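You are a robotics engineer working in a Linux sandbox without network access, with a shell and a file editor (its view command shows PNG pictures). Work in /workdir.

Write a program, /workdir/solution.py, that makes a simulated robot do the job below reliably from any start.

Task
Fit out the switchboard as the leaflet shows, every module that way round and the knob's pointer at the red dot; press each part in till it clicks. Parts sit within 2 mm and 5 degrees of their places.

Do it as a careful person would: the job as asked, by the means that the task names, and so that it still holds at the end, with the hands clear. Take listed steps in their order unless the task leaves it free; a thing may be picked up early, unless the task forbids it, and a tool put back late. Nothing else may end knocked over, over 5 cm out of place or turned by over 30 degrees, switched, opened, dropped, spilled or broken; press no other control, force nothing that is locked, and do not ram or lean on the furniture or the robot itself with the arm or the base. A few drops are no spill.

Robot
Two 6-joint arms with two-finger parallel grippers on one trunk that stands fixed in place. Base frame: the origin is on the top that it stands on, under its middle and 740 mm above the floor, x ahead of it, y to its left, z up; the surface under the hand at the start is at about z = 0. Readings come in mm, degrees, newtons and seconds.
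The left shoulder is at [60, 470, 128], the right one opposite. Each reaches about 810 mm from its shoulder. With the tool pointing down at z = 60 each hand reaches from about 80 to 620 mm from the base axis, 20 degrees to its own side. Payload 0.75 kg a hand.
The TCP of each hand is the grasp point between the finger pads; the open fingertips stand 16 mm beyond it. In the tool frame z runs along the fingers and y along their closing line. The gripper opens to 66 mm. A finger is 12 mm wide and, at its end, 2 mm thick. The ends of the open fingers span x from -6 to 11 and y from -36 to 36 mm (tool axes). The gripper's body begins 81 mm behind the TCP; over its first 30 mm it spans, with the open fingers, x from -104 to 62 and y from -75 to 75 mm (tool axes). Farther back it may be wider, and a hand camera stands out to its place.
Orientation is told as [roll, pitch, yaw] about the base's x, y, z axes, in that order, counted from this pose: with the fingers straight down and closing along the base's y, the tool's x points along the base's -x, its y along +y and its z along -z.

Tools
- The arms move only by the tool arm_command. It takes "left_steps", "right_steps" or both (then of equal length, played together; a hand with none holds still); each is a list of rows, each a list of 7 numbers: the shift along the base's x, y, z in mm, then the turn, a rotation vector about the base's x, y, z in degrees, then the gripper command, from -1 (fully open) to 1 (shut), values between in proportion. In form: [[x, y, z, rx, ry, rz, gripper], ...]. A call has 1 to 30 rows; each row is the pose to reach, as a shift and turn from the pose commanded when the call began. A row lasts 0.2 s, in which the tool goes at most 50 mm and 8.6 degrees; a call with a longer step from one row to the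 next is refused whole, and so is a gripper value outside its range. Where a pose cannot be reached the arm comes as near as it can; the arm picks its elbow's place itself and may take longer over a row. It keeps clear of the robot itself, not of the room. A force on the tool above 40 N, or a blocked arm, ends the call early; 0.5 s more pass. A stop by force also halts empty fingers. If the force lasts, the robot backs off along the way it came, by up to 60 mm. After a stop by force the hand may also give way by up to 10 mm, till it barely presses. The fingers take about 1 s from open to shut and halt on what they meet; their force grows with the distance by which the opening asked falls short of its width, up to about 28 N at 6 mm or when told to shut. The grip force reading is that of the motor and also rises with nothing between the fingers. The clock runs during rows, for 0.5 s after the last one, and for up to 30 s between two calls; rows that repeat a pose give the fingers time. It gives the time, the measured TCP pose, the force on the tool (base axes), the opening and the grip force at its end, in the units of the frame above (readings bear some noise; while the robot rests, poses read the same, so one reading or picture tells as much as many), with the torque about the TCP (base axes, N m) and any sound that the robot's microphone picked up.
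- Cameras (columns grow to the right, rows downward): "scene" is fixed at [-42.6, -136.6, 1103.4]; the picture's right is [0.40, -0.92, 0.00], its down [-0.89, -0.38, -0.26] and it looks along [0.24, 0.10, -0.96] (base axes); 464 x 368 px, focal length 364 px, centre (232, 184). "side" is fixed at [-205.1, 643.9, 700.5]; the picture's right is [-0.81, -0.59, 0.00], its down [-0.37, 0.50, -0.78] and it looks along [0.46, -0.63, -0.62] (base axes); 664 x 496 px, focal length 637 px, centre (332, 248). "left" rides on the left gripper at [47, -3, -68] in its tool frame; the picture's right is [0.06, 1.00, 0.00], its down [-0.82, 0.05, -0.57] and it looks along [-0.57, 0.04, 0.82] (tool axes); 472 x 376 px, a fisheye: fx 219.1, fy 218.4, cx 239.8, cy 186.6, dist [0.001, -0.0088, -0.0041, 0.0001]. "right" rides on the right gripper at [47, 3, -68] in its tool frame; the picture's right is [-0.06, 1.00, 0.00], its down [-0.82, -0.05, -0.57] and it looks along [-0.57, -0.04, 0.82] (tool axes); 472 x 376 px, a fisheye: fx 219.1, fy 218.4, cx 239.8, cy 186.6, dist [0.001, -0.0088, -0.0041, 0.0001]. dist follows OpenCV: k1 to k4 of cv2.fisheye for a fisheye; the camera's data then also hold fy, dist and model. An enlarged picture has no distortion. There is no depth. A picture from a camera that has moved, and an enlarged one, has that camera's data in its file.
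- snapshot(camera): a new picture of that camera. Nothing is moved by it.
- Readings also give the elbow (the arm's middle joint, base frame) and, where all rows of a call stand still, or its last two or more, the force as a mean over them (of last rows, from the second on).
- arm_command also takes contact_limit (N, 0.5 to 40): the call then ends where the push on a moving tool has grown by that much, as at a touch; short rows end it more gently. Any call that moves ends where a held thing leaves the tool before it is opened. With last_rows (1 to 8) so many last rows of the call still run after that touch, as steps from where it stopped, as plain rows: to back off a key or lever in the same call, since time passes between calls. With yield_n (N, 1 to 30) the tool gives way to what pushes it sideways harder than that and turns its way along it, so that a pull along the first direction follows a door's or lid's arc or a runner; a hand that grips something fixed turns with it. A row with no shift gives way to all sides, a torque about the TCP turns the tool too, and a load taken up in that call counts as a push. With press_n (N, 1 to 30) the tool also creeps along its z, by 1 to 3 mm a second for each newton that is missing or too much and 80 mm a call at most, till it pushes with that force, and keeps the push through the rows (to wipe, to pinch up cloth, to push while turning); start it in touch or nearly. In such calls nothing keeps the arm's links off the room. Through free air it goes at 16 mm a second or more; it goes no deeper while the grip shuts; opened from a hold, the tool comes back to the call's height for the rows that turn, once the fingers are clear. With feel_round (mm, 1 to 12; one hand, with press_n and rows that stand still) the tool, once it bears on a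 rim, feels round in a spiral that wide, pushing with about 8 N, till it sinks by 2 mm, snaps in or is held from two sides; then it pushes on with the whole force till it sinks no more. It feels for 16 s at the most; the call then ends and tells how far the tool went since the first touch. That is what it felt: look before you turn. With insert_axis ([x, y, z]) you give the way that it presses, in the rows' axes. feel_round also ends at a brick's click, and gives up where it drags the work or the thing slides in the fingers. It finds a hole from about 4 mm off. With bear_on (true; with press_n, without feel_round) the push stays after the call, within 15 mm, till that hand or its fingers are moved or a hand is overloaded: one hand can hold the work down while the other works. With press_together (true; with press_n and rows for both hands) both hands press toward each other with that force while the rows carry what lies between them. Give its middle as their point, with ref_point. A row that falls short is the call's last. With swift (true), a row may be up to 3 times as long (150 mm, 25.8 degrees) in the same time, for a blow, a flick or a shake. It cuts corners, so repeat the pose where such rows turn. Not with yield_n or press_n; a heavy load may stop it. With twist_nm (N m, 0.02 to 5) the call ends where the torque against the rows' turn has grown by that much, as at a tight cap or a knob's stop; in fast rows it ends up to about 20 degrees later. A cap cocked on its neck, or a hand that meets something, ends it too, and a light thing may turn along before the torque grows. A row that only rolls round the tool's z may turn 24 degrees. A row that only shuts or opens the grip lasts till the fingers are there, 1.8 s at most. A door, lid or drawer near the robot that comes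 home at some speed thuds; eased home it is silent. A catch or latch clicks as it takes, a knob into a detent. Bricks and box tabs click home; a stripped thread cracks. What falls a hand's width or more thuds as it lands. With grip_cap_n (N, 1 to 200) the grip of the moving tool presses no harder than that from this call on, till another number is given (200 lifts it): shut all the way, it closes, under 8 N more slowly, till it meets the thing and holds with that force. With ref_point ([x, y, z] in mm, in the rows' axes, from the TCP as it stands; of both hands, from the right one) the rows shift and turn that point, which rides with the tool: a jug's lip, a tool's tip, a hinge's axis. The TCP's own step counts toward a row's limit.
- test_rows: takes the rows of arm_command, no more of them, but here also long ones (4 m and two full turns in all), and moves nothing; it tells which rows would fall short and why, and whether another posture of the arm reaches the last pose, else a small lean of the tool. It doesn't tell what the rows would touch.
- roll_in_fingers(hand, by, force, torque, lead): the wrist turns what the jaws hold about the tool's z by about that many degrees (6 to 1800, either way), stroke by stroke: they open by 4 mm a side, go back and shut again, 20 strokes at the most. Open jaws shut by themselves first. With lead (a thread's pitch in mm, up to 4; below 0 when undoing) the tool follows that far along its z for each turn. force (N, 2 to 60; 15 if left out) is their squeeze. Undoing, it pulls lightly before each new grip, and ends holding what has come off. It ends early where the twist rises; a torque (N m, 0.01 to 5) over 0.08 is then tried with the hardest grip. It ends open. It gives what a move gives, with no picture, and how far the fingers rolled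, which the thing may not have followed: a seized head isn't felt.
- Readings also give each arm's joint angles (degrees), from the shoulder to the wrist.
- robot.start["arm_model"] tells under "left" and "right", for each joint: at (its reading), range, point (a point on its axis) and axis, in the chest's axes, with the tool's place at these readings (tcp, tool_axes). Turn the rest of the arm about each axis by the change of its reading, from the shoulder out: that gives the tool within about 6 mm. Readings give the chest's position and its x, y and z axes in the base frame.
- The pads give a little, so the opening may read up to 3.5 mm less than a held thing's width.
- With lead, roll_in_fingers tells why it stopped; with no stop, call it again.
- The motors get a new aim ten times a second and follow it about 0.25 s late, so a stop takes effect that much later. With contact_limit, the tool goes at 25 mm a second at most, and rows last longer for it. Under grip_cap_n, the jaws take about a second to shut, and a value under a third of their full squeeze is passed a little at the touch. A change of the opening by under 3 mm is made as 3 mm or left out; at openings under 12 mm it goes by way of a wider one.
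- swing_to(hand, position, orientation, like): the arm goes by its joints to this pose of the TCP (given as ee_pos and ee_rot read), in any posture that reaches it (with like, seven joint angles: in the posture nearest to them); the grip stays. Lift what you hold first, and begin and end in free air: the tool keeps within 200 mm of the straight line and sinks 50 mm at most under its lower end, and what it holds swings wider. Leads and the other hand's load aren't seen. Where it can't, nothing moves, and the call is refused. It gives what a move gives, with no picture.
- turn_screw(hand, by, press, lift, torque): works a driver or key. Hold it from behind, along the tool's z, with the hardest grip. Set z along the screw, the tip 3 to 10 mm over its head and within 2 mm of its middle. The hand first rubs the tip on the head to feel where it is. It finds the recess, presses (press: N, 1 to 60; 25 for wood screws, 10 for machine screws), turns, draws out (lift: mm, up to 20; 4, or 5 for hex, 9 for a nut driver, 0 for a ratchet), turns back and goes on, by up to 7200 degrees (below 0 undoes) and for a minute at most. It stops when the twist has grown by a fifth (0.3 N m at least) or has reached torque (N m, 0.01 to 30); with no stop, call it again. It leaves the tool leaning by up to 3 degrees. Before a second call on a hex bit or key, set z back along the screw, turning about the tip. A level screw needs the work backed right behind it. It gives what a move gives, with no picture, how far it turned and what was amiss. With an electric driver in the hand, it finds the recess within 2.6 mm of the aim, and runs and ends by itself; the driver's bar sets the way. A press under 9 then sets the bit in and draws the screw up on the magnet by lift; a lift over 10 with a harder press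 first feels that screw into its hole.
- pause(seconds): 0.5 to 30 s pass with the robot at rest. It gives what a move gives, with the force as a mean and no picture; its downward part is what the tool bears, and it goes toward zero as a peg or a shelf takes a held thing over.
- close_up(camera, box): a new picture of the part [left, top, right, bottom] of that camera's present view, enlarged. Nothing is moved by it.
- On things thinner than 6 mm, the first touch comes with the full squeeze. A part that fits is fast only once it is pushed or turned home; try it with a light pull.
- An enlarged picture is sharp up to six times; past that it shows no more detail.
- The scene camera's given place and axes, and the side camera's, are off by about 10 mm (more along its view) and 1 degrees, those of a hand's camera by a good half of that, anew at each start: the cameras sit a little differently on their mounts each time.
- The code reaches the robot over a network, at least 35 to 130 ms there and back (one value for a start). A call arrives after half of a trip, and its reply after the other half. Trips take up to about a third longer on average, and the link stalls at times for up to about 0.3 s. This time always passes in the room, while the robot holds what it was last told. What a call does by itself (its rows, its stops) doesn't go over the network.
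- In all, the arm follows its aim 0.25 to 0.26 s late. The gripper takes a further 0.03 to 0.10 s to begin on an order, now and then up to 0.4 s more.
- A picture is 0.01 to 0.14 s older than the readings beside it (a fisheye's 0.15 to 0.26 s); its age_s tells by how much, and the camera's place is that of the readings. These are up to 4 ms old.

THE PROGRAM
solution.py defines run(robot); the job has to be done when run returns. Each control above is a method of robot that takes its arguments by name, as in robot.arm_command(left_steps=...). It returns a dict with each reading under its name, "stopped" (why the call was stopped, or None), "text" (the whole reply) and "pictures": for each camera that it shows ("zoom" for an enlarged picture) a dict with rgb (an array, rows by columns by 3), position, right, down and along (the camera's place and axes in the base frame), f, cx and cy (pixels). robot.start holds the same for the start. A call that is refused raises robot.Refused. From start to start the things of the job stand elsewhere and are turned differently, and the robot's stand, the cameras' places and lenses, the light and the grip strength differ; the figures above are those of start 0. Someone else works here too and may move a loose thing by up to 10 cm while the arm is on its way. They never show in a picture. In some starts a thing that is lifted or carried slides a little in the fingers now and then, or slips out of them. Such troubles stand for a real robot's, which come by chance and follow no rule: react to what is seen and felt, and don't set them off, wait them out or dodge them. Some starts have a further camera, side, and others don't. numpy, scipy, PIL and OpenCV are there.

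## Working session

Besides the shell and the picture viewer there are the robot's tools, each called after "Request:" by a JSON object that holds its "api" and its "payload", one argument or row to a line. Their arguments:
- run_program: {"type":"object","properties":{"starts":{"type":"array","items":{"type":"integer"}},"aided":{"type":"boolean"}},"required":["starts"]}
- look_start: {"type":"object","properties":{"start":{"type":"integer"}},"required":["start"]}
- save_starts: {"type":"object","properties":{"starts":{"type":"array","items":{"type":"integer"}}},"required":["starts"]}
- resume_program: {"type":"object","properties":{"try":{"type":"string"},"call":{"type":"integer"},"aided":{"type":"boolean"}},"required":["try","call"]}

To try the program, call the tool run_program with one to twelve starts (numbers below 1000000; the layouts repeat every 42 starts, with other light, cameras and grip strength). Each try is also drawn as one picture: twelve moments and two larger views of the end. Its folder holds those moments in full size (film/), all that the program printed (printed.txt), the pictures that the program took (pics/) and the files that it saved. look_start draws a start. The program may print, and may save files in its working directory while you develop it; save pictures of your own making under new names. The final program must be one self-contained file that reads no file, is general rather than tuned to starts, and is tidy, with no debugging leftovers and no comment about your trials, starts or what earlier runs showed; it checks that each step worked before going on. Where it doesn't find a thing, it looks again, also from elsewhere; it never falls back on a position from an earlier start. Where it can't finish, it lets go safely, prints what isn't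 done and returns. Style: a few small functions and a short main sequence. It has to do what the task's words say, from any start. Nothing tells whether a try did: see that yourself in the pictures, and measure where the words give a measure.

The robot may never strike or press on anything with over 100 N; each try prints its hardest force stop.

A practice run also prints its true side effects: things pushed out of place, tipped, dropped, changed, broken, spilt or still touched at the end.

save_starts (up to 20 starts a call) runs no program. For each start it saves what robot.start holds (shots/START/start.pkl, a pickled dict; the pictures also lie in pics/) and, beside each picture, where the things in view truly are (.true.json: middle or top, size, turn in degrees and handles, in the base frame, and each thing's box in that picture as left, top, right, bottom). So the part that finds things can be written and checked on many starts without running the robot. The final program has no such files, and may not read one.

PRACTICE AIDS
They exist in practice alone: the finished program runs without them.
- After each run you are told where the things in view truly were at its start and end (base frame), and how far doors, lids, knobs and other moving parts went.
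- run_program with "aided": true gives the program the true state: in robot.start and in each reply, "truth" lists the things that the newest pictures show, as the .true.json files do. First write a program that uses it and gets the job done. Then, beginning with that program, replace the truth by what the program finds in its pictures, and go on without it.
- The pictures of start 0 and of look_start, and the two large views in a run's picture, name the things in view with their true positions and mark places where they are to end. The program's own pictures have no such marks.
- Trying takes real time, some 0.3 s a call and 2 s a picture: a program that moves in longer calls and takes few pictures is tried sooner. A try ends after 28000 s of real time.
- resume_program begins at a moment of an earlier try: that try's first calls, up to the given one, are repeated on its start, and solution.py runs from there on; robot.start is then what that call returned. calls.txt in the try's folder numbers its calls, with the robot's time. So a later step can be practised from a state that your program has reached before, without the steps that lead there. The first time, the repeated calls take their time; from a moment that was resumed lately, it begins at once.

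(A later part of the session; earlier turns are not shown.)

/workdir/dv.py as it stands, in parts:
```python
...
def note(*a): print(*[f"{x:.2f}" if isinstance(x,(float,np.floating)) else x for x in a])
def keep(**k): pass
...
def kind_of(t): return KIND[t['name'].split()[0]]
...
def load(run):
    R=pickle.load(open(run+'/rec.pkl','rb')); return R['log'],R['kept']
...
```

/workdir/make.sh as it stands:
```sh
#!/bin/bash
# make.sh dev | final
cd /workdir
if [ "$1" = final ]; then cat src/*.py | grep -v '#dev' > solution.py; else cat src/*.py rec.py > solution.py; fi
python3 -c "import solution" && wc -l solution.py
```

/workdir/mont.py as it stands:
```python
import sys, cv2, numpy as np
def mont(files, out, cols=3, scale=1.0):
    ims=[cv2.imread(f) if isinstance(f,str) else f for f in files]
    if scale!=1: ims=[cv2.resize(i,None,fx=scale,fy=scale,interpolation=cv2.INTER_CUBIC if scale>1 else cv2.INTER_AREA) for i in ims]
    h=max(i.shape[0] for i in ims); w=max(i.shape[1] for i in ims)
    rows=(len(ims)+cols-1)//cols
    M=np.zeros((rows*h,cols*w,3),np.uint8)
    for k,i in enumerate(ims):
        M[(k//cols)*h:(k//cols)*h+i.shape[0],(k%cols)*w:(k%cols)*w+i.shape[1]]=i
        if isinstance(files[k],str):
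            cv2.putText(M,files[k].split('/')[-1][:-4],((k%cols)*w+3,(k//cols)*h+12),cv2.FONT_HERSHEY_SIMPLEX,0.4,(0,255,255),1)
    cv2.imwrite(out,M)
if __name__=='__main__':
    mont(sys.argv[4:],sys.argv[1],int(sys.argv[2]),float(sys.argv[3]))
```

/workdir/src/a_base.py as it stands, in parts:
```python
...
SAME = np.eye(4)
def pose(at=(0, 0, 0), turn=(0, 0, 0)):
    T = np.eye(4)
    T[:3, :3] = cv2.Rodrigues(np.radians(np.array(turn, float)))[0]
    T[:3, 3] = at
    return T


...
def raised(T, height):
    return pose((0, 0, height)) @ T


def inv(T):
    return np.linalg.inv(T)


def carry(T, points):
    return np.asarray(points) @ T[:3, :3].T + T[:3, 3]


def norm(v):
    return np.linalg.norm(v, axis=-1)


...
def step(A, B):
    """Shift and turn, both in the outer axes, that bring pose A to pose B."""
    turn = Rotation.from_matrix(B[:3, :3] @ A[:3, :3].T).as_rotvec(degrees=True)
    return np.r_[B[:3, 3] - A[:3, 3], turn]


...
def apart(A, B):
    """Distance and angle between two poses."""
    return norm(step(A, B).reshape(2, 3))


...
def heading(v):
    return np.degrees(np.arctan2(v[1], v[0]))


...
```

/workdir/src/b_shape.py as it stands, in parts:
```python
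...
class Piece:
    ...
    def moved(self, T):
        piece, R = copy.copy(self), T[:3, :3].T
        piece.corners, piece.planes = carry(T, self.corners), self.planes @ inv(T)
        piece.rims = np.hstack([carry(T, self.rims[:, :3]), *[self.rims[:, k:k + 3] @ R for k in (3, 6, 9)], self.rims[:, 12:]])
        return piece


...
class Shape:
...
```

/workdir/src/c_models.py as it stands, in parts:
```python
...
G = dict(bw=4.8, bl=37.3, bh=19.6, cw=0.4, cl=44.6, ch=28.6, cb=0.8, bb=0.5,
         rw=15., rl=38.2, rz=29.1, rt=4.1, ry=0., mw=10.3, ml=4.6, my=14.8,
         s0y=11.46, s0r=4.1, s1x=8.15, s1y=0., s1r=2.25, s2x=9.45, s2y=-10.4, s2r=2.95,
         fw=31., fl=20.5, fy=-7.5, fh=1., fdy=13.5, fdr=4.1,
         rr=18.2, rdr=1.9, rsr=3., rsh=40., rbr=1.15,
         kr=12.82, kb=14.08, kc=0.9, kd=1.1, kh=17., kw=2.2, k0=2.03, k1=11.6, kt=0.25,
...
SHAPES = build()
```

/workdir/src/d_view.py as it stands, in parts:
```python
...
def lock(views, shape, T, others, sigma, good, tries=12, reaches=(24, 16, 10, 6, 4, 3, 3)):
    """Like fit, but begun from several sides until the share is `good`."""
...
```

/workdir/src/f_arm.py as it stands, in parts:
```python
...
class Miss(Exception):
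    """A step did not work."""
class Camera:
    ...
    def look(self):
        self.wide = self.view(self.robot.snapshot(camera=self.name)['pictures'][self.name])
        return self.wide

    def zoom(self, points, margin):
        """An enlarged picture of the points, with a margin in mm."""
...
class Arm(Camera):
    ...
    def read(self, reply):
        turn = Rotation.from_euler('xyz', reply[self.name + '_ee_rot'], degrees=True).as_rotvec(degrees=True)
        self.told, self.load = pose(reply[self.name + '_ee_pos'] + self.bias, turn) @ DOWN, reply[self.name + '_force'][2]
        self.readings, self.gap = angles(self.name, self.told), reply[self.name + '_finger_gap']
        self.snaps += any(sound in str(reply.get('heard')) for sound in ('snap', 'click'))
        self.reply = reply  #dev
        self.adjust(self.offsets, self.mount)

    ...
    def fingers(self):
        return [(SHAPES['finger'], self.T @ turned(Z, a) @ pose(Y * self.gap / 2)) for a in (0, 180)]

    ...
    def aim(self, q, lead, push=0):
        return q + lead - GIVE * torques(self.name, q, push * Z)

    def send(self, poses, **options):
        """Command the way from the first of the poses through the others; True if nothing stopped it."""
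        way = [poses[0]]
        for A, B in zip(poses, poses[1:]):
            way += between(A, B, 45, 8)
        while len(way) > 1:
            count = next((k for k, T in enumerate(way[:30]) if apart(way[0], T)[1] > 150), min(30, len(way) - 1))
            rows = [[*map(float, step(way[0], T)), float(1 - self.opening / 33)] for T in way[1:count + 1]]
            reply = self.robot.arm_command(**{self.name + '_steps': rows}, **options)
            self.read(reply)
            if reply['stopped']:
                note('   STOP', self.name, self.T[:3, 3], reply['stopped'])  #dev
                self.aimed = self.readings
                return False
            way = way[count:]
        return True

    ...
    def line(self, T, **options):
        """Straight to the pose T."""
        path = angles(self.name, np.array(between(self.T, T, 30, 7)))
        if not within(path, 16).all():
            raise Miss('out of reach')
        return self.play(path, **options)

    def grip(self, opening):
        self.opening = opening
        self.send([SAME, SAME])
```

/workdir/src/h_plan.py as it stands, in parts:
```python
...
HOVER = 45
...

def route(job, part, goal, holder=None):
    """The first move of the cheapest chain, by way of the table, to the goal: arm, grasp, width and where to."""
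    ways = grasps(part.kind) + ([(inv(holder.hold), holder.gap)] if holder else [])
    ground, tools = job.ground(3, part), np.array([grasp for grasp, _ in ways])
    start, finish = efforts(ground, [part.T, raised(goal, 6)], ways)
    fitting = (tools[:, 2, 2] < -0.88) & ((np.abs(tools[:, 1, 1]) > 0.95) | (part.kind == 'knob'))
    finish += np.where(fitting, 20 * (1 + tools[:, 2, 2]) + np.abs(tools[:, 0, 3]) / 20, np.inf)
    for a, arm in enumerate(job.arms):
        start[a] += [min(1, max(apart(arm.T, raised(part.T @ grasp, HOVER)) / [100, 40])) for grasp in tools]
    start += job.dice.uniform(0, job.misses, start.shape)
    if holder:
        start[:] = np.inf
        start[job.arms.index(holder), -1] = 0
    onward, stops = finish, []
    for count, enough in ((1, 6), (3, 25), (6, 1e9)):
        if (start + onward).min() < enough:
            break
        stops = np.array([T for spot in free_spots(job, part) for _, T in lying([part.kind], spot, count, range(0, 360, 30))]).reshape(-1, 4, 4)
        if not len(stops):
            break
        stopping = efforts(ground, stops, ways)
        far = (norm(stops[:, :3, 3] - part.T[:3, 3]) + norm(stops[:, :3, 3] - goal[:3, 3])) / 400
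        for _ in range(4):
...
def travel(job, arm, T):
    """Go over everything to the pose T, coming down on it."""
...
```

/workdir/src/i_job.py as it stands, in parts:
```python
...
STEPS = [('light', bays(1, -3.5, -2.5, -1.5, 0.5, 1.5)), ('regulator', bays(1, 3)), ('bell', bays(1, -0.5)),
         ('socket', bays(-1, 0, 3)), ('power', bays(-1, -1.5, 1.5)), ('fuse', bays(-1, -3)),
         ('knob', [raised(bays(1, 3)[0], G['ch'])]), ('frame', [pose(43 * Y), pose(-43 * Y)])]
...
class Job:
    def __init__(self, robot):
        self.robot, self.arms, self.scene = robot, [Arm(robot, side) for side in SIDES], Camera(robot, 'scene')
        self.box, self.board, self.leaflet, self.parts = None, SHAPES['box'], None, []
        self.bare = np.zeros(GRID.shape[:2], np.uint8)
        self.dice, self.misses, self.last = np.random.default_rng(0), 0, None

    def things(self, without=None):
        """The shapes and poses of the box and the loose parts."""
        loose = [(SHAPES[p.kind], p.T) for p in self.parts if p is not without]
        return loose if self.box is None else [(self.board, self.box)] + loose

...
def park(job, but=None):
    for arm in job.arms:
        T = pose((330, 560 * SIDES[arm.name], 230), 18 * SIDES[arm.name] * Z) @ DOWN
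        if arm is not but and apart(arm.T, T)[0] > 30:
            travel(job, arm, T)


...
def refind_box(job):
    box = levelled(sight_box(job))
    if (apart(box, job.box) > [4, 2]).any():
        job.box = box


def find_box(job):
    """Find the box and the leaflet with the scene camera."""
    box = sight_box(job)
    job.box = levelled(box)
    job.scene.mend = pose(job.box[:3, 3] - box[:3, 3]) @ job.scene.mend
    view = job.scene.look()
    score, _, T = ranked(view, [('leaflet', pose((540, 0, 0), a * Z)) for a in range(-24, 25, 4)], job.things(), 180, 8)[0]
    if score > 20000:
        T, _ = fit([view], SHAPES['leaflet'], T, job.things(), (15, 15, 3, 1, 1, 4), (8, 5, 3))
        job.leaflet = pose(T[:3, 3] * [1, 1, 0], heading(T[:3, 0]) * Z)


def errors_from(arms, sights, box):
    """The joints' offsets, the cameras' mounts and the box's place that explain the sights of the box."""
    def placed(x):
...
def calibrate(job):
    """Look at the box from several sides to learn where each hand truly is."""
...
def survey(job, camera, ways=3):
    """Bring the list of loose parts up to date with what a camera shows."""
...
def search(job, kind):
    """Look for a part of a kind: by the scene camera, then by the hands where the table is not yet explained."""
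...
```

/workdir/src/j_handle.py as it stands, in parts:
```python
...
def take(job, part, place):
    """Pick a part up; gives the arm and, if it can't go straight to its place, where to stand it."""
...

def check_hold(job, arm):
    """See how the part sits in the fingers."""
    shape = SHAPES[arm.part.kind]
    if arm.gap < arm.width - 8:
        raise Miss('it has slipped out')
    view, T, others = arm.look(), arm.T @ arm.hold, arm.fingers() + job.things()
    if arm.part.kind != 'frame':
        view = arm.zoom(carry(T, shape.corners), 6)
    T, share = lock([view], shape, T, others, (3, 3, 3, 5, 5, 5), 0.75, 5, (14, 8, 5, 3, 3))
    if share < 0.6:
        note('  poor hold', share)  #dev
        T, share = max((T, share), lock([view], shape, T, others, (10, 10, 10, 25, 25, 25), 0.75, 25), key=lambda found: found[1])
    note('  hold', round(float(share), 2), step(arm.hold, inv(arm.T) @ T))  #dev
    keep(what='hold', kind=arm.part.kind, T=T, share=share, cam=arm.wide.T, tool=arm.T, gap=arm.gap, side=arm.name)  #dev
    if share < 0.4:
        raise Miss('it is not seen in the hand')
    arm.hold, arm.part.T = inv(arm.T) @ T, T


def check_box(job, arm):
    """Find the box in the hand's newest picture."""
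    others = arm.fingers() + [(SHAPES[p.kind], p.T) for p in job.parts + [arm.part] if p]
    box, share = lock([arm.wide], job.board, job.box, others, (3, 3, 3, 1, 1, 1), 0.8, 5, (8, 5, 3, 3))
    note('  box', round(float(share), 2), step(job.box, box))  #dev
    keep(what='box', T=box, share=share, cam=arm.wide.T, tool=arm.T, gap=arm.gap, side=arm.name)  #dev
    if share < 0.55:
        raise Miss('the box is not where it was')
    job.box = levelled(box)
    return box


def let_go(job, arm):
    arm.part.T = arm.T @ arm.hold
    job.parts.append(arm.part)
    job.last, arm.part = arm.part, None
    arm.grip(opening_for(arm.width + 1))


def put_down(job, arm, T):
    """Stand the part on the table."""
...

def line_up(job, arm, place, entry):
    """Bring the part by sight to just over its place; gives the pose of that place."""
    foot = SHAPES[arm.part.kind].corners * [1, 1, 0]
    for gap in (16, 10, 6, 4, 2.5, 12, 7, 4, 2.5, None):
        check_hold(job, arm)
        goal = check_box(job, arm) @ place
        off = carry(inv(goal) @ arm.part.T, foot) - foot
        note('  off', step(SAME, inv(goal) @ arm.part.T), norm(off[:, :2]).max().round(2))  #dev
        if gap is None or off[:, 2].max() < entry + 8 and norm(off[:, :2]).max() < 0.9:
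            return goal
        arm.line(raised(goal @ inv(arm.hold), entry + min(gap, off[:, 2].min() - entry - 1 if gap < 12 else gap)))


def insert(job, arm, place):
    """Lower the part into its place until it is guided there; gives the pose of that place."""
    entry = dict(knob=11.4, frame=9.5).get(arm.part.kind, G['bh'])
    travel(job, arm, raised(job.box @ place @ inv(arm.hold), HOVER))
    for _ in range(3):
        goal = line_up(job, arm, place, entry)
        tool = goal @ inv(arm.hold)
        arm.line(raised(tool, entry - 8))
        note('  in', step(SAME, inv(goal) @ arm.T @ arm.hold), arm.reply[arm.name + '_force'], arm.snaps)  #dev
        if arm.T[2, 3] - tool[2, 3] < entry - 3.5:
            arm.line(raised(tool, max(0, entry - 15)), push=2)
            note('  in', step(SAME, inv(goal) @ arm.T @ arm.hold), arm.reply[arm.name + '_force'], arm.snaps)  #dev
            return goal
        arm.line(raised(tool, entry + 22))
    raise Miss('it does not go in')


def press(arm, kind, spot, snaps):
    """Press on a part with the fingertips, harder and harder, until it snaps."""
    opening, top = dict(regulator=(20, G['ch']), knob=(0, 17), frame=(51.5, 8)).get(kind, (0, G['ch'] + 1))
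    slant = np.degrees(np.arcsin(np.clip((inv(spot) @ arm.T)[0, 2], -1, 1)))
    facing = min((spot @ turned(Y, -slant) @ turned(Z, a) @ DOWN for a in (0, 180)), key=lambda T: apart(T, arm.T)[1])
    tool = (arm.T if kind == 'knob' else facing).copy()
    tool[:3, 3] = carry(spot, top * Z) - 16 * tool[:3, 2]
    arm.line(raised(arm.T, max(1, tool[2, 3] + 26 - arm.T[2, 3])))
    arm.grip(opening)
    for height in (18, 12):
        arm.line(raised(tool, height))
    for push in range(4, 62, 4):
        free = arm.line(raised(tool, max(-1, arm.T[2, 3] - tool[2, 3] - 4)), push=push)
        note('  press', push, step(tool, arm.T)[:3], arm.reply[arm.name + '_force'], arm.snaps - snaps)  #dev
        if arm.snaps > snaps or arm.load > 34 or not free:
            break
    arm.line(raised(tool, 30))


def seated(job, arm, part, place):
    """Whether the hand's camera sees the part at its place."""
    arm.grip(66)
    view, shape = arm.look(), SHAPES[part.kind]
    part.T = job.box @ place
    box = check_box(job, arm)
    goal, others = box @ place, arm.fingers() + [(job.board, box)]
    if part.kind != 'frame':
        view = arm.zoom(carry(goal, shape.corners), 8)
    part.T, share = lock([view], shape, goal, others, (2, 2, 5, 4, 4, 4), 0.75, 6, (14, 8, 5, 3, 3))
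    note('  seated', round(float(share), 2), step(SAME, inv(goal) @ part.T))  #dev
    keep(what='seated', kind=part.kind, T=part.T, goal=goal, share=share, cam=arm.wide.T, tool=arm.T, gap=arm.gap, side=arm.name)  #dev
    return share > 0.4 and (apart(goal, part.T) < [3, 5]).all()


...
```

```bash
cd /workdir; python3 - <<'EOF'
s=open('src/f_arm.py').read()
old=s[s.index("            if reply['stopped']:"):s.index("            way = way[count:]")]
new='''            if reply['stopped'] or 'out of reach' in reply['text']:
                note('   STOP', self.name, self.T[:3, 3], reply['stopped'], self.gap)  #dev
                self.aimed = self.readings if reply['stopped'] else self.aim(self.readings, 0)
                return False
'''
s=s.replace(old,new); open('src/f_arm.py','w').write(s)

s=open('src/h_plan.py').read()
s=s.replace('''def route(job, part, goal, holder=None):''','''def route(job, part, goal, holder=None, regrip=False):''')
s=s.replace('''        start[job.arms.index(holder), -1] = 0
''','''        start[job.arms.index(holder), -1] = 0
        finish[:, -1] += 100 * regrip
''')
open('src/h_plan.py','w').write(s)

s=open('src/i_job.py').read()
s=s.replace("self.dice, self.misses, self.last = np.random.default_rng(0), 0, None","self.dice, self.misses, self.last = np.random.default_rng(0), 0, None\n        self.todo = [(kind, place) for kind, places in STEPS for place in places]")
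s=s.replace("""heading(T[:3, 0]) * Z)


def errors_from""","""heading(T[:3, 0]) * Z)
        keep(what='leaflet', T=T, cam=job.scene.zoom(carry(T, SHAPES['leaflet'].corners), 5).T)  #dev


def errors_from""")
open('src/i_job.py','w').write(s)

s=open('src/j_handle.py').read()
old=s[s.index("def check_hold("):s.index("def check_box(")]
new='''def check_hold(job, arm):
    """See how the part sits in the fingers; False if that can't be made out."""
    shape, spread = SHAPES[arm.part.kind], (3, 3, 3, 1, 1, 5) if arm.part.kind == 'knob' else (3, 3, 3, 5, 5, 5)
    if arm.gap < arm.width - 8:
        raise Miss('it has slipped out')
    view, was, others = arm.look(), arm.T @ arm.hold, arm.fingers() + job.things()
    if arm.part.kind != 'frame':
        view = arm.zoom(carry(was, shape.corners), 8)
    T, share = lock([view], shape, was, others, spread, 0.75, 5, (14, 8, 5, 3, 3))
    if share < 0.6:
        note('  poor hold', share)  #dev
        slid, better = lock([view], shape, was, others, (10, 10, 10, 25, 25, 25), 0.75, 25)
        T, share = (slid, better) if better > share + 0.05 else (T, share)
    note('  hold', round(float(share), 2), step(arm.hold, inv(arm.T) @ T))  #dev
    keep(what='hold', kind=arm.part.kind, T=T, share=share, cam=arm.wide.T, tool=arm.T, gap=arm.gap, side=arm.name)  #dev
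    if share < 0.4:
        return False
    arm.hold, arm.part.T = inv(arm.T) @ T, T
    if (apart(was, T) > [10, 12]).any():
        raise Miss('it has slid in the fingers')
    return True


'''
s=s.replace(old,new)
old=s[s.index("def line_up("):s.index("def press(")]
new='''def line_up(job, arm, place, entry):
    """Bring the part by sight to just over its place; gives the pose of that place."""
    foot = SHAPES[arm.part.kind].corners * [1, 1, 0]
    for gap in (16, 10, 6, 4, 2.5, 12, 7, 4, 2.5, 12, 7, 4, 2.5, None):
        if not check_hold(job, arm):
            raise Miss('it is not seen in the hand')
        goal = check_box(job, arm) @ place
        off = carry(inv(goal) @ arm.part.T, foot) - foot
        aside, askew = norm(off[:, :2]).max(), abs(step(goal, arm.part.T)[5])
        note('  off', step(SAME, inv(goal) @ arm.part.T), aside.round(2))  #dev
        if off[:, 2].max() < entry + 8 and aside < (0.9 if gap else 2) and askew < 2:
            return goal
        if gap:
            arm.line(raised(goal @ inv(arm.hold), entry + min(gap, off[:, 2].min() - entry - 1 if gap < 12 else gap)))
    raise Miss('it is not lined up')


def insert(job, arm, place):
    """Lower the part into its place until it is guided there; gives the pose of that place."""
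    entry = dict(knob=11.4, frame=9.5).get(arm.part.kind, G['bh'])
    travel(job, arm, raised(job.box @ place @ inv(arm.hold), HOVER))
    for _ in range(3):
        goal = line_up(job, arm, place, entry)
        tool = goal @ inv(arm.hold)
        for depth, least, push in ((8, 3, 0), (min(15, entry), 5, 2)):
            arm.line(raised(tool, entry - depth), push=push)
            note('  in', step(SAME, inv(goal) @ arm.T @ arm.hold), arm.reply[arm.name + '_force'], arm.snaps)  #dev
            if arm.T[2, 3] - tool[2, 3] > entry - least:
                break
        else:
            return goal
        arm.line(raised(tool, entry + 22))
    raise Miss('it does not go in')


'''
s=s.replace(old,new)
s=s.replace("if arm.snaps > snaps or arm.load > 34 or not free:","if arm.snaps > snaps or arm.load > 34 or not free or arm.T[2, 3] < tool[2, 3] - 4:")
old=s[s.index("def seated("):]
new='''def misplaced(job, arm, part, place):
    """How far the hand's camera sees a part from its place, in mm and degrees."""
    arm.grip(66)
    view, shape = arm.look(), SHAPES[part.kind]
    box = check_box(job, arm)
    goal, others = box @ place, arm.fingers() + [(job.board, box)]
    if part.kind != 'frame':
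        view = arm.zoom(carry(goal, shape.corners), 8)
    part.T, share = lock([view], shape, goal, others, (2, 2, 5, 4, 4, 4), 0.75, 6, (14, 8, 5, 3, 3))
    note('  seated', round(float(share), 2), step(SAME, inv(goal) @ part.T))  #dev
    keep(what='seated', kind=part.kind, T=part.T, goal=goal, share=share, cam=arm.wide.T, tool=arm.T, gap=arm.gap, side=arm.name)  #dev
    return apart(goal, part.T) if share > 0.4 else np.full(2, np.inf)


def press_home(job, arm, place):
    """Put the held part in and press on its middle, then on its ends, until it snaps; True if it is seen seated."""
    part, snaps = arm.part, arm.snaps
    goal = insert(job, arm, place)
    let_go(job, arm)
    aside = dict(frame=70 * X, knob=0 * X, regulator=0 * X).get(part.kind, 12 * Y)
    for shift in (0, 1, -1, 0):
        press(arm, part.kind, goal @ pose(shift * aside), snaps)
        try:
            off = misplaced(job, arm, part, place)
        except Miss:
            off = np.full(2, np.inf)
        if arm.snaps > snaps:
            break
        if (off > 12).any():
            raise Miss('it is not in its place')
        goal = job.box @ place
    note('FITTED', part.kind, arm.snaps - snaps, arm.reply['time'])  #dev
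    job.parts.remove(part)
    job.board = Shape(*job.board.pieces, *[p.moved(place) for p in SHAPES[part.kind].pieces])
    if arm.snaps == snaps or (off > [3, 5]).any():
        print('Not sure that it is home:', part.kind)


# ---------------------------------------------------------------- the job

def advance(job, kind, place):
    """Make one move toward having a part of the kind at its place; True once it is there."""
    arm = next((arm for arm in job.arms if arm.part), None)
    if arm:
        regrip = not check_hold(job, arm) or job.misses % 3 == 2
        stop = route(job, arm.part, job.box @ place, arm, regrip)[3]
    else:
        if not any(p.kind == kind for p in job.parts):
            search(job, kind)
        parts = sorted((p for p in job.parts if p.kind == kind), key=lambda p: (p is not job.last, -p.T[1, 3]))
        arm, stop = take(job, parts[job.misses // 2 % len(parts)], place)
    if stop is None:
        press_home(job, arm, place)
    else:
        put_down(job, arm, stop)
    return stop is None


def get_clear(job):
    """Lift the hands out of the work and park them."""
    for arm in job.arms:
        if arm.part:
            arm.grip(0)
        if arm.part and arm.gap < arm.width - 8:
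            arm.part = None
            arm.grip(66)
        if arm.T[2, 3] < 120:
            arm.line(raised(arm.T, 40))
    park(job)


def look_anew(job):
    get_clear(job)
    refind_box(job)
    survey(job, job.scene, 6)


def set_up(job):
    get_clear(job)
    find_box(job)
    calibrate(job)
    survey(job, job.scene)
    return True


def finish(job):
    """Stand down what a hand still holds, and park."""
    get_clear(job)
    for arm in job.arms:
        if arm.part:
            put_down(job, arm, route(job, arm.part, job.box @ job.todo[0][1], arm, True)[3])
    park(job)
    return True


def persist(job, move, mend=None):
    """Make the move until it tells that it is through, mending things after each miss; False if it never does."""
    job.misses, missed = 0, False
    for _ in range(30):
        try:
            if missed and mend:
                mend(job)
            missed = False
            if move(job):
                return True
        except (Miss, job.robot.Refused) as miss:
            note('MISS', miss)  #dev
            job.misses, missed = job.misses + 1, True
            if job.misses > 9:
                break
    return False


def run(robot):
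    job = Job(robot)
    if persist(job, set_up):
        order = [kind for kind, _ in STEPS]
        job.todo.sort(key=lambda item: (order.index(item[0]), -(job.box @ item[1])[1, 3]))
        while job.todo and persist(job, lambda job: advance(job, *job.todo[0]), look_anew):
            job.todo.pop(0)
    persist(job, finish)
    if job.todo:
        print('Not done:', ', '.join(kind for kind, _ in job.todo))
'''
s=s.replace(old,new); open('src/j_handle.py','w').write(s)
EOF
grep -E "  in |press|seated" runs/014_start8/notes.txt | tail -22 | cut -c1-130; python3 - <<'EOF'
import pickle
L=pickle.load(open('/workdir/runs/014_start2/rec.pkl','rb'))['log']
for i,(n,k,r) in enumerate(L):
    if 'out of reach' in r.get('text',''): print(i,r['text'][:700]); break
print(L[0][2].keys())
EOF
```

```text
 362   in [-0.88  0.1  10.99 -0.05  0.71 -0.29] [-0.7, -3.1, 16.7] 0
 375   in [-0.13 -0.64 11.   -0.18  0.55  0.03] [0.9, -0.8, 19.8] 0
 388   in [ 0.36  0.18  3.64  0.14  0.09 -0.01] [0.5, -0.6, 4.1] 0
 389   in [ 0.46  0.15  1.32  0.24  0.09 -0.04] [1.3, -2.5, 9.1] 0
 395   press 4 [-0.23 -0.74  3.44] [0.2, -0.8, 1.8] 0
 396   press 8 [-0.6  -0.53  1.04] [2.3, 1.4, 18.4] 1
 400   seated 0.66 [-0.67  0.34 -2.37  2.33 -2.31  3.66]
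 418   in [ 0.02  0.21  2.67 -0.07  0.17  0.15] [1.3, -1.9, 3.5] 1
 419   in [ 0.57  0.34  1.35 -0.07 -0.23  0.07] [1.7, -6.0, 15.2] 1
 425   press 4 [-1.14  2.56  1.04] [-0.7, 5.1, 2.0] 0
 426   press 8 [-0.82  1.27  1.01] [0.1, -1.7, 5.4] 0
 427   press 12 [-0.59  1.17  0.98] [1.3, -7.0, 10.7] 0
 428   press 16 [-0.6   1.28  0.86] [-3.3, 7.4, 16.9] 0
 429   press 20 [-0.59  1.27  0.57] [-0.5, 3.8, 20.9] 0
 430   press 24 [-0.81  1.57  0.04] [-3.5, 5.1, 27.2] 1
 433   seated 0.79 [-0.17  0.04  0.21  0.27 -0.16 -0.57]
 451   in [-0.08 -0.01  2.44  0.16  0.31  0.14] [0.6, 0.6, 3.7] 1
 452   in [-0.25 -0.02  2.   -0.13  0.1  -0.04] [-4.4, -14.2, 2.9] 1
 458   press 4 [-0.9  -0.95  6.25] [-2.7, -3.3, 2.6] 0
 459   press 8 [-0.68 -0.96  1.15] [-0.1, 2.6, 11.5] 0
 460   press 12 [-0.99 -1.64  0.27] [-0.7, 2.2, 19.2] 1
 463   seated 0.86 [ 0.44  0.1   0.69  0.18 -0.06 -0.01]
87 time: 149.3
left_ee_pos: [339.7, 563.9, 231.5]
left_ee_rot: [2.6, -2.2, 14.0]
left_force: [7.0, 1.8, 1.7]
left_wrist_torque: [-0.09, 0.2, 0.03]
left_finger_gap: 66.0
left_gripper_force: 0.0
left_joint angles: [-16.9, -13.7, 0.0, 104.2, -2.5, 87.3, -2.8]
left_elbow: [47.9, 466.1, 433.9]
right_ee_pos: [183.0, -393.1, 61.3]
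right_ee_rot: [-2.6, 9.6, 63.6]
right_force: [0.5, 1.4, 5.3]
right_wrist_torque: [-0.15, 0.21, 0.01]
right_finger_gap: 40.0
right_gripper_force: 0.1
right_joint angles: [40.5, -26.4, 0.0, 149.8, -6.8, 64.6, -20.1]
right_elbow: [-1.2, -522.0, 422.9]
right hand out of reach, approached as far as the arm can: row 1 (row 1: the arm would meet the robot's body; short by 4.0 mm an
dict_keys(['stopped', 'text', 'time', 'left_ee_pos', 'left_ee_rot', 'left_force', 'left_wrist_torque', 'left_finger_gap', 'left_gripper_force', 'left_joint angles', 'left_elbow', 'right_ee_pos', 'right_ee_rot', 'right_force', 'right_wrist_torque', 'right_finger_gap', 'right_gripper_force', 'right_joint angles', 'right_elbow', 'chest position', 'chest axes', 'truth', 'pictures', 'arm_model'])
```

```bash
cd /workdir; ./make.sh dev
```

```text
1347 solution.py
```

Request:
{"api": "run_program", "payload": {
  "starts": [42,43,45,46,47,48,51,60],
  "aided": true
}}

```text
start 42: the program ran to its end; ended at 889 s after 628 calls; force stops 0; side effects: none; picture: runs/017_start42/film.png
truly, at the start (base frame, mm): switch box middle [201.0, -34.0, 20.0], turned -85.0 degrees; light switch module middle [118.0, -209.0, 15.0], turned -59.0 degrees; light switch module middle [351.0, 18.0, 15.0], turned -84.0 degrees; light switch module middle [134.0, 293.0, 10.0], turned 96.0 degrees; bell push module middle [242.0, -316.0, 10.0], turned -103.0 degrees; light switch module middle [-60.0, 76.0, 10.0], turned -67.0 degrees; light switch module middle [158.0, -288.0, 10.0], turned 132.0 degrees; fan regulator module middle [253.0, 279.0, 20.0], turned 45.0 degrees; fuse module middle [-49.0, -135.0, 15.0], turned -58.0 degrees; power switch module middle [239.0, 169.0,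 10.0], turned 12.0 degrees; socket module middle [235.0, -227.0, 15.0], turned -85.0 degrees; power switch module middle [168.0, -383.0, 15.0], turned -72.0 degrees; socket module middle [165.0, 138.0, 15.0], turned -94.0 degrees; regulator knob middle [60.0, -323.0, 9.0], turned -46.0 degrees; cover frame middle [380.0, 260.0, 9.0], turned -81.0 degrees; cover frame middle [367.0, -331.0, 12.0], turned -104.0 degrees
truly, at the end (base frame, mm): switch box middle [201.0, -40.0, 20.0], turned -86.0 degrees; light switch module middle [234.0, -49.0, 35.0], turned -86.0 degrees; light switch module middle [231.0, -4.0, 35.0], turned -86.0 degrees; light switch module middle [228.0, 41.0, 35.0], turned -86.0 degrees; bell push module middle [232.0, -26.0, 35.0], turned -86.0 degrees; light switch module middle [230.0, 19.0, 35.0], turned -86.0 degrees; light switch module middle [236.0, -71.0, 35.0], turned -86.0 degrees; fan regulator module middle [237.0, -105.0, 40.0], turned -86.0 degrees; fuse module middle [-49.0, -135.0, 15.0], turned -58.0 degrees; power switch module middle [145.0, -9.0, 35.0], turned -86.0 degrees; socket module middle [152.0, -110.0, 35.0], turned -86.0 degrees; power switch module middle [168.0, -383.0, 15.0], turned -72.0 degrees; socket module middle [147.0, -43.0, 35.0], turned -86.0 degrees; regulator knob middle [60.0, -323.0, 9.0], turned -46.0 degrees; cover frame middle [380.0, 260.0, 9.0], turned -81.0 degrees; cover frame middle [367.0, -331.0, 12.0], turned -104.0 degrees
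Not done: power, fuse, knob, frame, frame
real 1229 cpu 211 fitted 10 misses 10

start 43: the program ran to its end; ended at 692 s after 364 calls; force stops 0; side effects: none; picture: runs/017_start43/film.png
truly, at the start (base frame, mm): switch box middle [291.0, -135.0, 20.0], turned -83.0 degrees; light switch module middle [172.0, -379.0, 10.0], turned -128.0 degrees; light switch module middle [476.0, -47.0, 10.0], turned -105.0 degrees; light switch module middle [77.0, 114.0, 10.0], turned 59.0 degrees; bell push module middle [306.0, -456.0, 10.0], turned -147.0 degrees; light switch module middle [86.0, -78.0, 10.0], turned 82.0 degrees; light switch module middle [254.0, -369.0, 10.0], turned 152.0 degrees; fan regulator module middle [337.0, 171.0, 20.0], turned -93.0 degrees; fuse module middle [51.0, -278.0, 15.0], turned 39.0 degrees; power switch module middle [310.0, 46.0, 10.0], turned 19.0 degrees; socket module middle [349.0, -334.0, 15.0], turned -90.0 degrees; power switch module middle [192.0, -496.0, 10.0], turned 156.0 degrees; socket module middle [208.0, 60.0, 15.0], turned 78.0 degrees; regulator knob middle [343.0, -519.0, 9.0], turned -16.0 degrees; cover frame middle [442.0, 141.0, 12.0], turned -87.0 degrees; cover frame middle [515.0, -448.0, 8.0], turned -118.0 degrees
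truly, at the end (base frame, mm): switch box middle [291.0, -135.0, 20.0], turned -83.0 degrees; light switch module middle [319.0, -98.0, 35.0], turned -83.0 degrees; light switch module middle [476.0, -47.0, 10.0], turned -105.0 degrees; light switch module middle [313.0, -53.0, 35.0], turned -83.0 degrees; bell push module middle [306.0, -456.0, 10.0], turned -147.0 degrees; light switch module middle [86.0, -78.0, 10.0], turned 82.0 degrees; light switch module middle [316.0, -76.0, 35.0], turned -83.0 degrees; fan regulator module middle [337.0, 171.0, 20.0], turned -93.0 degrees; fuse module middle [51.0, -278.0, 15.0], turned 39.0 degrees; power switch module middle [310.0, 46.0, 10.0], turned 19.0 degrees; socket module middle [349.0, -334.0, 15.0], turned -90.0 degrees; power switch module middle [192.0, -496.0, 10.0], turned 156.0 degrees; socket module middle [207.0, 53.0, 15.0], turned 77.0 degrees; regulator knob middle [343.0, -519.0, 9.0], turned -16.0 degrees; cover frame middle [442.0, 141.0, 12.0], turned -87.0 degrees; cover frame middle [515.0, -448.0, 8.0], turned -118.0 degrees
Not done: light, light, regulator, bell, socket, socket, power, power, fuse, knob, frame, frame
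real 1032 cpu 283 fitted 3 misses 20

start 45: the program ran to its end; ended at 1077 s after 664 calls; force stops 0; side effects: none; picture: runs/017_start45/film.png
truly, at the start (base frame, mm): switch box middle [374.0, -63.0, 20.0], turned -4.0 degrees; light switch module middle [122.0, -161.0, 10.0], turned 85.0 degrees; light switch module middle [375.0, 95.0, 10.0], turned 64.0 degrees; light switch module middle [74.0, 234.0, 10.0], turned -122.0 degrees; bell push module middle [343.0, -331.0, 15.0], turned -91.0 degrees; light switch module middle [90.0, 13.0, 10.0], turned -72.0 degrees; light switch module middle [159.0, -227.0, 10.0], turned -119.0 degrees; fan regulator module middle [344.0, 197.0, 20.0], turned 32.0 degrees; fuse module middle [72.0, -272.0, 15.0], turned -10.0 degrees; power switch module middle [190.0, 213.0, 10.0], turned 160.0 degrees; socket module middle [305.0, -227.0, 15.0], turned -90.0 degrees; power switch module middle [191.0, -381.0, 10.0], turned -159.0 degrees; socket module middle [210.0, 125.0, 15.0], turned 107.0 degrees; regulator knob middle [321.0, -420.0, 9.0], turned 79.0 degrees; cover frame middle [492.0, 265.0, 9.0], turned -87.0 degrees; cover frame middle [440.0, -324.0, 12.0], turned -103.0 degrees
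truly, at the end (base frame, mm): switch box middle [374.0, -61.0, 20.0], turned -5.0 degrees; light switch module middle [388.0, -30.0, 35.0], turned -5.0 degrees; light switch module middle [321.0, -24.0, 35.0], turned -5.0 degrees; light switch module middle [299.0, -23.0, 35.0], turned -5.0 degrees; bell push module middle [343.0, -331.0, 15.0], turned -91.0 degrees; light switch module middle [343.0, -27.0, 35.0], turned -5.0 degrees; light switch module middle [411.0, -32.0, 35.0], turned -5.0 degrees; fan regulator module middle [189.0, 20.0, 20.0], turned 90.0 degrees; fuse module middle [72.0, -272.0, 15.0], turned -10.0 degrees; power switch module middle [190.0, 213.0, 10.0], turned 160.0 degrees; socket module middle [305.0, -227.0, 15.0], turned -90.0 degrees; power switch module middle [191.0, -381.0, 10.0], turned -159.0 degrees; socket module middle [210.0, 125.0, 15.0], turned 107.0 degrees; regulator knob middle [321.0, -420.0, 9.0], turned 79.0 degrees; cover frame middle [492.0, 265.0, 9.0], turned -87.0 degrees; cover frame middle [440.0, -324.0, 12.0], turned -103.0 degrees
Not done: regulator, bell, socket, socket, power, power, fuse, knob, frame, frame
real 1240 cpu 132 fitted 5 misses 18

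start 46: the program ran to its end; ended at 776 s after 407 calls; force stops 0; side effects: none; picture: runs/017_start46/film.png
truly, at the start (base frame, mm): switch box middle [352.0, -57.0, 20.0], turned 26.0 degrees; light switch module middle [233.0, -249.0, 10.0], turned 4.0 degrees; light switch module middle [294.0, 140.0, 10.0], turned 65.0 degrees; light switch module middle [101.0, 267.0, 10.0], turned -63.0 degrees; bell push module middle [322.0, -320.0, 10.0], turned 95.0 degrees; light switch module middle [83.0, 97.0, 10.0], turned -108.0 degrees; light switch module middle [290.0, -418.0, 10.0], turned -143.0 degrees; fan regulator module middle [349.0, 268.0, 20.0], turned -101.0 degrees; fuse module middle [43.0, -110.0, 15.0], turned -7.0 degrees; power switch module middle [369.0, 188.0, 10.0], turned 120.0 degrees; socket module middle [356.0, -259.0, 15.0], turned -96.0 degrees; power switch module middle [75.0, -268.0, 10.0], turned -27.0 degrees; socket module middle [161.0, 138.0, 15.0], turned 180.0 degrees; regulator knob middle [245.0, -310.0, 9.0], turned -28.0 degrees; cover frame middle [443.0, 255.0, 12.0], turned -91.0 degrees; cover frame middle [442.0, -325.0, 12.0], turned -98.0 degrees
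truly, at the end (base frame, mm): switch box middle [352.0, -57.0, 20.0], turned 26.0 degrees; light switch module middle [308.0, -43.0, 35.0], turned 26.0 degrees; light switch module middle [294.0, 140.0, 10.0], turned 65.0 degrees; light switch module middle [368.0, -13.0, 35.0], turned 26.0 degrees; bell push module middle [322.0, -320.0, 10.0], turned 95.0 degrees; light switch module middle [348.0, -23.0, 35.0], turned 26.0 degrees; light switch module middle [288.0, -53.0, 35.0], turned 26.0 degrees; fan regulator module middle [349.0, 268.0, 20.0], turned -101.0 degrees; fuse module middle [43.0, -110.0, 15.0], turned -7.0 degrees; power switch module middle [369.0, 188.0, 10.0], turned 120.0 degrees; socket module middle [356.0, -259.0, 15.0], turned -96.0 degrees; power switch module middle [75.0, -268.0, 10.0], turned -27.0 degrees; socket module middle [161.0, 138.0, 15.0], turned 180.0 degrees; regulator knob middle [245.0, -310.0, 9.0], turned -28.0 degrees; cover frame middle [443.0, 255.0, 12.0], turned -91.0 degrees; cover frame middle [442.0, -325.0, 12.0], turned -98.0 degrees
Not done: light, regulator, bell, socket, socket, power, power, fuse, knob, frame, frame
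real 1056 cpu 255 fitted 4 misses 21

start 47: the program ran to its end; ended at 1112 s after 782 calls; force stops 0; side effects: none; picture: runs/017_start47/film.png
truly, at the start (base frame, mm): switch box middle [355.0, 29.0, 20.0], turned 5.0 degrees; light switch module middle [240.0, -126.0, 10.0], turned -10.0 degrees; light switch module middle [383.0, 202.0, 10.0], turned -121.0 degrees; light switch module middle [100.0, 184.0, 10.0], turned 81.0 degrees; bell push module middle [327.0, -280.0, 10.0], turned 75.0 degrees; light switch module middle [195.0, 159.0, 10.0], turned 7.0 degrees; light switch module middle [220.0, -257.0, 15.0], turned -87.0 degrees; fan regulator module middle [274.0, 393.0, 20.0], turned -44.0 degrees; fuse module middle [153.0, -99.0, 15.0], turned -21.0 degrees; power switch module middle [256.0, 297.0, 10.0], turned -83.0 degrees; socket module middle [320.0, -157.0, 15.0], turned -18.0 degrees; power switch module middle [63.0, -199.0, 10.0], turned 55.0 degrees; socket module middle [277.0, 230.0, 15.0], turned -118.0 degrees; regulator knob middle [320.0, -350.0, 9.0], turned -144.0 degrees; cover frame middle [479.0, 317.0, 10.0], turned -87.0 degrees; cover frame middle [446.0, -231.0, 12.0], turned -86.0 degrees
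truly, at the end (base frame, mm): switch box middle [356.0, 28.0, 20.0], turned 5.0 degrees; light switch module middle [297.0, 56.0, 35.0], turned 4.0 degrees; light switch module middle [365.0, 61.0, 35.0], turned 4.0 degrees; light switch module middle [387.0, 63.0, 35.0], turned 4.0 degrees; bell push module middle [342.0, 59.0, 35.0], turned 5.0 degrees; light switch module middle [320.0, 57.0, 35.0], turned 5.0 degrees; light switch module middle [275.0, 54.0, 35.0], turned 5.0 degrees; fan regulator module middle [421.0, 66.0, 40.0], turned 5.0 degrees; fuse module middle [293.0, -31.0, 35.0], turned 5.0 degrees; power switch module middle [394.0, -22.0, 35.0], turned 4.0 degrees; socket module middle [360.0, -25.0, 35.0], turned 5.0 degrees; power switch module middle [326.0, -28.0, 35.0], turned 5.0 degrees; socket module middle [427.0, -20.0, 35.0], turned 5.0 degrees; regulator knob middle [421.0, 66.0, 58.0], turned 7.0 degrees; cover frame middle [353.0, 60.0, 44.0], turned -175.0 degrees; cover frame middle [360.0, -25.0, 44.0], turned -175.0 degrees
real 1258 cpu 62 fitted 15 misses 0

start 48: the program ran to its end; ended at 647 s after 426 calls; force stops 0; side effects: none; picture: runs/017_start48/film.png
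truly, at the start (base frame, mm): switch box middle [367.0, -9.0, 20.0], turned 86.0 degrees; light switch module middle [220.0, -127.0, 15.0], turned -120.0 degrees; light switch module middle [330.0, 179.0, 10.0], turned 9.0 degrees; light switch module middle [49.0, 227.0, 10.0], turned 89.0 degrees; bell push module middle [348.0, -351.0, 10.0], turned -42.0 degrees; light switch module middle [168.0, 207.0, 10.0], turned -119.0 degrees; light switch module middle [180.0, -216.0, 10.0], turned 33.0 degrees; fan regulator module middle [217.0, 100.0, 20.0], turned -105.0 degrees; fuse module middle [26.0, -156.0, 15.0], turned 39.0 degrees; power switch module middle [284.0, 306.0, 10.0], turned -75.0 degrees; socket module middle [365.0, -278.0, 15.0], turned -112.0 degrees; power switch module middle [19.0, -299.0, 10.0], turned -152.0 degrees; socket module middle [257.0, 181.0, 15.0], turned 35.0 degrees; regulator knob middle [287.0, -414.0, 9.0], turned 54.0 degrees; cover frame middle [455.0, 256.0, 11.0], turned -88.0 degrees; cover frame middle [444.0, -348.0, 12.0], turned -89.0 degrees
truly, at the end (base frame, mm): switch box middle [368.0, -9.0, 20.0], turned 86.0 degrees; light switch module middle [332.0, -63.0, 35.0], turned 86.0 degrees; light switch module middle [333.0, -40.0, 35.0], turned 86.0 degrees; light switch module middle [339.0, 27.0, 35.0], turned 86.0 degrees; bell push module middle [348.0, -351.0, 10.0], turned -42.0 degrees; light switch module middle [337.0, 5.0, 35.0], turned 86.0 degrees; light switch module middle [330.0, -85.0, 35.0], turned 86.0 degrees; fan regulator module middle [212.0, 99.0, 22.0], turned -97.0 degrees; fuse module middle [26.0, -156.0, 15.0], turned 39.0 degrees; power switch module middle [284.0,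 306.0, 10.0], turned -75.0 degrees; socket module middle [365.0, -278.0, 15.0], turned -112.0 degrees; power switch module middle [19.0, -299.0, 10.0], turned -152.0 degrees; socket module middle [257.0, 181.0, 15.0], turned 35.0 degrees; regulator knob middle [287.0, -414.0, 9.0], turned 54.0 degrees; cover frame middle [455.0, 256.0, 11.0], turned -88.0 degrees; cover frame middle [444.0, -348.0, 12.0], turned -89.0 degrees
Not done: regulator, bell, socket, socket, power, power, fuse, knob, frame, frame
real 816 cpu 117 fitted 5 misses 10

start 51: the program ran to its end; ended at 801 s after 523 calls; force stops 0; side effects: none; picture: runs/017_start51/film.png
truly, at the start (base frame, mm): switch box middle [329.0, -12.0, 20.0], turned -101.0 degrees; light switch module middle [110.0, -140.0, 15.0], turned -76.0 degrees; light switch module middle [299.0, 167.0, 15.0], turned -86.0 degrees; light switch module middle [118.0, 150.0, 10.0], turned 54.0 degrees; bell push module middle [243.0, -327.0, 15.0], turned -81.0 degrees; light switch module middle [1.0, 129.0, 10.0], turned -4.0 degrees; light switch module middle [244.0, -228.0, 15.0], turned -118.0 degrees; fan regulator module middle [233.0, 305.0, 20.0], turned -64.0 degrees; fuse module middle [-22.0, -122.0, 15.0], turned 2.0 degrees; power switch module middle [93.0, 331.0, 10.0], turned 30.0 degrees; socket module middle [313.0, -207.0, 15.0], turned -71.0 degrees; power switch module middle [153.0, -337.0, 10.0], turned -36.0 degrees; socket module middle [220.0, 182.0, 15.0], turned 4.0 degrees; regulator knob middle [250.0, -379.0, 9.0], turned -96.0 degrees; cover frame middle [391.0, 294.0, 12.0], turned -86.0 degrees; cover frame middle [417.0, -290.0, 8.0], turned -102.0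 degrees
truly, at the end (base frame, mm): switch box middle [329.0, -12.0, 20.0], turned -101.0 degrees; light switch module middle [359.0, -29.0, 35.0], turned -101.0 degrees; light switch module middle [376.0, 59.0, 35.0], turned -101.0 degrees; light switch module middle [372.0, 37.0, 35.0], turned -101.0 degrees; bell push module middle [363.0, -7.0, 35.0], turned -101.0 degrees; light switch module middle [367.0, 15.0, 35.0], turned -101.0 degrees; light switch module middle [355.0, -51.0, 35.0], turned -101.0 degrees; fan regulator module middle [348.0, -84.0, 40.0], turned -101.0 degrees; fuse module middle [-22.0, -122.0, 15.0], turned 2.0 degrees; power switch module middle [93.0, 331.0, 10.0], turned 30.0 degrees; socket module middle [264.0, -68.0, 35.0], turned -101.0 degrees; power switch module middle [153.0, -337.0, 10.0], turned -36.0 degrees; socket module middle [276.0, -2.0, 35.0], turned -101.0 degrees; regulator knob middle [250.0, -379.0, 9.0], turned -96.0 degrees; cover frame middle [391.0, 294.0, 12.0], turned -86.0 degrees; cover frame middle [417.0, -290.0, 8.0], turned -102.0 degrees
Not done: power, power, fuse, knob, frame, frame
real 1100 cpu 200 fitted 9 misses 11

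start 60: the program ran to its end; ended at 1213 s after 852 calls; force stops 0; side effects: none; picture: runs/017_start60/film.png
truly, at the start (base frame, mm): switch box middle [305.0, -51.0, 20.0], turned -90.0 degrees; light switch module middle [211.0, -238.0, 10.0], turned -47.0 degrees; light switch module middle [453.0, 30.0, 10.0], turned 4.0 degrees; light switch module middle [209.0, 339.0, 10.0], turned -146.0 degrees; bell push module middle [351.0, -362.0, 10.0], turned 137.0 degrees; light switch module middle [183.0, 155.0, 10.0], turned 76.0 degrees; light switch module middle [271.0, -360.0, 10.0], turned -63.0 degrees; fan regulator module middle [352.0, 215.0, 20.0], turned 104.0 degrees; fuse module middle [48.0, -156.0, 15.0], turned -136.0 degrees; power switch module middle [280.0, 273.0, 10.0], turned 85.0 degrees; socket module middle [338.0, -235.0, 15.0], turned 127.0 degrees; power switch module middle [179.0, -412.0, 10.0], turned -84.0 degrees; socket module middle [113.0, 44.0, 15.0], turned 103.0 degrees; regulator knob middle [286.0, -436.0, 9.0], turned -35.0 degrees; cover frame middle [439.0, 221.0, 12.0], turned -90.0 degrees; cover frame middle [440.0, -340.0, 12.0], turned -90.0 degrees
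truly, at the end (base frame, mm): switch box middle [305.0, -51.0, 20.0], turned -90.0 degrees; light switch module middle [338.0, -62.0, 35.0], turned -89.0 degrees; light switch module middle [337.0, -17.0, 35.0], turned -89.0 degrees; light switch module middle [337.0, 28.0, 35.0], turned -89.0 degrees; bell push module middle [337.0, -40.0, 35.0], turned -89.0 degrees; light switch module middle [337.0, 5.0, 35.0], turned -89.0 degrees; light switch module middle [338.0, -85.0, 35.0], turned -90.0 degrees; fan regulator module middle [338.0, -119.0, 40.0], turned -90.0 degrees; fuse module middle [48.0, -156.0, 15.0], turned -136.0 degrees; power switch module middle [251.0, -18.0, 35.0], turned -90.0 degrees; socket module middle [252.0, -119.0, 35.0], turned -90.0 degrees; power switch module middle [179.0, -412.0, 10.0], turned -84.0 degrees; socket module middle [251.0, -52.0, 35.0], turned -90.0 degrees; regulator knob middle [286.0, -436.0, 9.0], turned -35.0 degrees; cover frame middle [439.0, 221.0, 12.0], turned -90.0 degrees; cover frame middle [440.0, -340.0, 12.0], turned -90.0 degrees
Not done: power, fuse, knob, frame, frame
real 1617 cpu 278 fitted 10 misses 13
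```

```bash
cd /workdir; for s in 42 43 45 46 48 51 60; do echo "== $s"; grep -E "MISS|STOP" runs/017_start$s/notes.txt | cut -c1-150 | awk '{k=$2" "$3" "$4" "$5" "$6" "$7; if(k==p){n++}else{if(p!="")print f, "x" n; p=k;n=1;f=$0}} END{print f,"x" n}' | head -14; done
```

```text
== 42
 590 MISS no way to bring it x10
== 43
 149 MISS no way to bring it x8
 276 MISS it is not where it was x1
 283 MISS no way to bring it x11
== 45
 270 MISS it is not where it was x1
 445 MISS it is not lined up x1
 537 MISS it is another part x1
 583 MISS not found x1
 602 MISS it is another part x1
 651    STOP left [-12.66 148.59 146.47] None 58.70 x1
 651 MISS stopped on the way x1
 652    STOP left [-12.57 147.99 147.77] None 58.70 x1
 652 MISS stopped on the way x1
 653    STOP left [-12.57 147.69 148.26] None 58.70 x1
 653 MISS stopped on the way x1
 654    STOP left [-12.57 147.89 148.66] None 58.70 x1
 654 MISS stopped on the way x1
 655    STOP left [-12.57 147.69 149.06] None 58.70 x1
== 46
 121 MISS no way to bring it x2
 132 MISS it is not where it was x1
 160 MISS no way to bring it x1
 174    STOP right [ 211.74 -249.49   64.2 ] stopped in row 5 (right hand): the held thing left the tool; the commanded pose is now the measured one 0 x1
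 175 MISS it has slipped out x1
 243 MISS no way to bring it x16
== 48
 380 MISS it is another part x1
 399 MISS no way to bring it x9
== 51
 158 MISS it is not where it was x1
 494 MISS no way to bring it x10
== 60
 263 MISS it is not lined up x1
 643 MISS it is not where it was x1
 761 MISS it is not lined up x1
 819 MISS no way to bring it x10
```

```bash
cd /workdir; cat > a15.py <<'EOF'
# compare the first survey with the truth
from dv import *
import re
for run in sys.argv[1:]:
    L,K=load('runs/'+run); N=open(f'runs/{run}/notes.txt').read().split('\n')
    th={}
    for n,k,r in L[:60]:
        for t in r.get('truth') or []: th[(t['name'],round(t['centre'][0]/20),round(t['centre'][1]/20))]=t
    out=[]; used=set()
    for l in N:
        if 'route' in l: break
        m=re.search(r'lump \[.*?\] (\w+) \[(.*?)\] (\d+) (-?\d+) ([\d.]+)',l)
        if m:
            p=np.array(m[2].split(),float); t=min(th.values(),key=lambda t:norm(np.array(t['centre'][:2])-p[:2])); d=norm(np.array(t['centre'][:2])-p[:2]); used.add(id(t))
            if kind_of(t)!=m[1] or d>24 or abs(t['tilt']-int(m[3]))>20 or float(m[5])<0.6: out.append(f"[{m[1]} {p[:2]} {m[3]} sh{m[5]} / true {kind_of(t)} {t['centre'][:2]} {t['tilt']}]")
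    print(run,*out,'missed',[(kind_of(t),t['centre'][:2]) for t in th.values() if id(t) not in used and kind_of(t) not in('box','frame')])
EOF
python3 a15.py 017_start{42,43,45,46,47,48,51,60}; grep -A8 "^ 58[0-9] FITTED\|^ 590 FITTED" runs/017_start42/notes.txt | cut -c1-150; grep -E "lump" runs/017_start43/notes.txt | tail -4;
```

```text
017_start42 missed []
017_start43 [fuse [  44. -279.] 1 sh0.59 / true fuse [51.0, -278.0] 0] [socket [ 81. -59.] 84 sh0.45 / true light [86.0, -78.0] 84] missed [('light', [113.0, 61.0])]
017_start45 [fuse [ 227. -571.] 84 sh0.34 / true knob [321.0, -420.0] 0] [fuse [-14. 236.] 83 sh0.50 / true light [74.0, 234.0] 84] missed []
017_start46 missed [('light', [230.0, 100.0])]
017_start47 missed []
017_start48 missed []
017_start51 missed [('light', [375.0, 58.0])]
017_start60 [fuse [ 157. -681.] 0 sh0.33 / true power [179.0, -412.0] 84] [fuse [ 432. -678.] 84 sh0.34 / true knob [286.0, -436.0] 0] missed []
 590 FITTED power 1 732.40
 590 MISS no way to bring it
 594 box [190.09 -39.45  39.87] -86.47 0.97
 596   frame 523 [ 779.35 -622.55    5.87] 0.12
 596 MISS no way to bring it
 598 box [190.09 -39.44  39.87] -86.48 0.97
 600   frame 463 [ 779.52 -622.27    5.91] 0.11
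 600 MISS no way to bring it
 602 box [190.1  -39.44  39.85] -86.48 0.97
  48   lump [ 69 108] light [ 81. 128.  10.] 84 148 0.76
  49   lump [297  45] power [319.  50.   6.] 84 109 0.86
  50   lump [ 192 -501] power [ 171. -491.    8.] 84 -114 0.66
 283   lump [ 474 -156] light [ 471. -155.   -6.] 1 26 0.95
```

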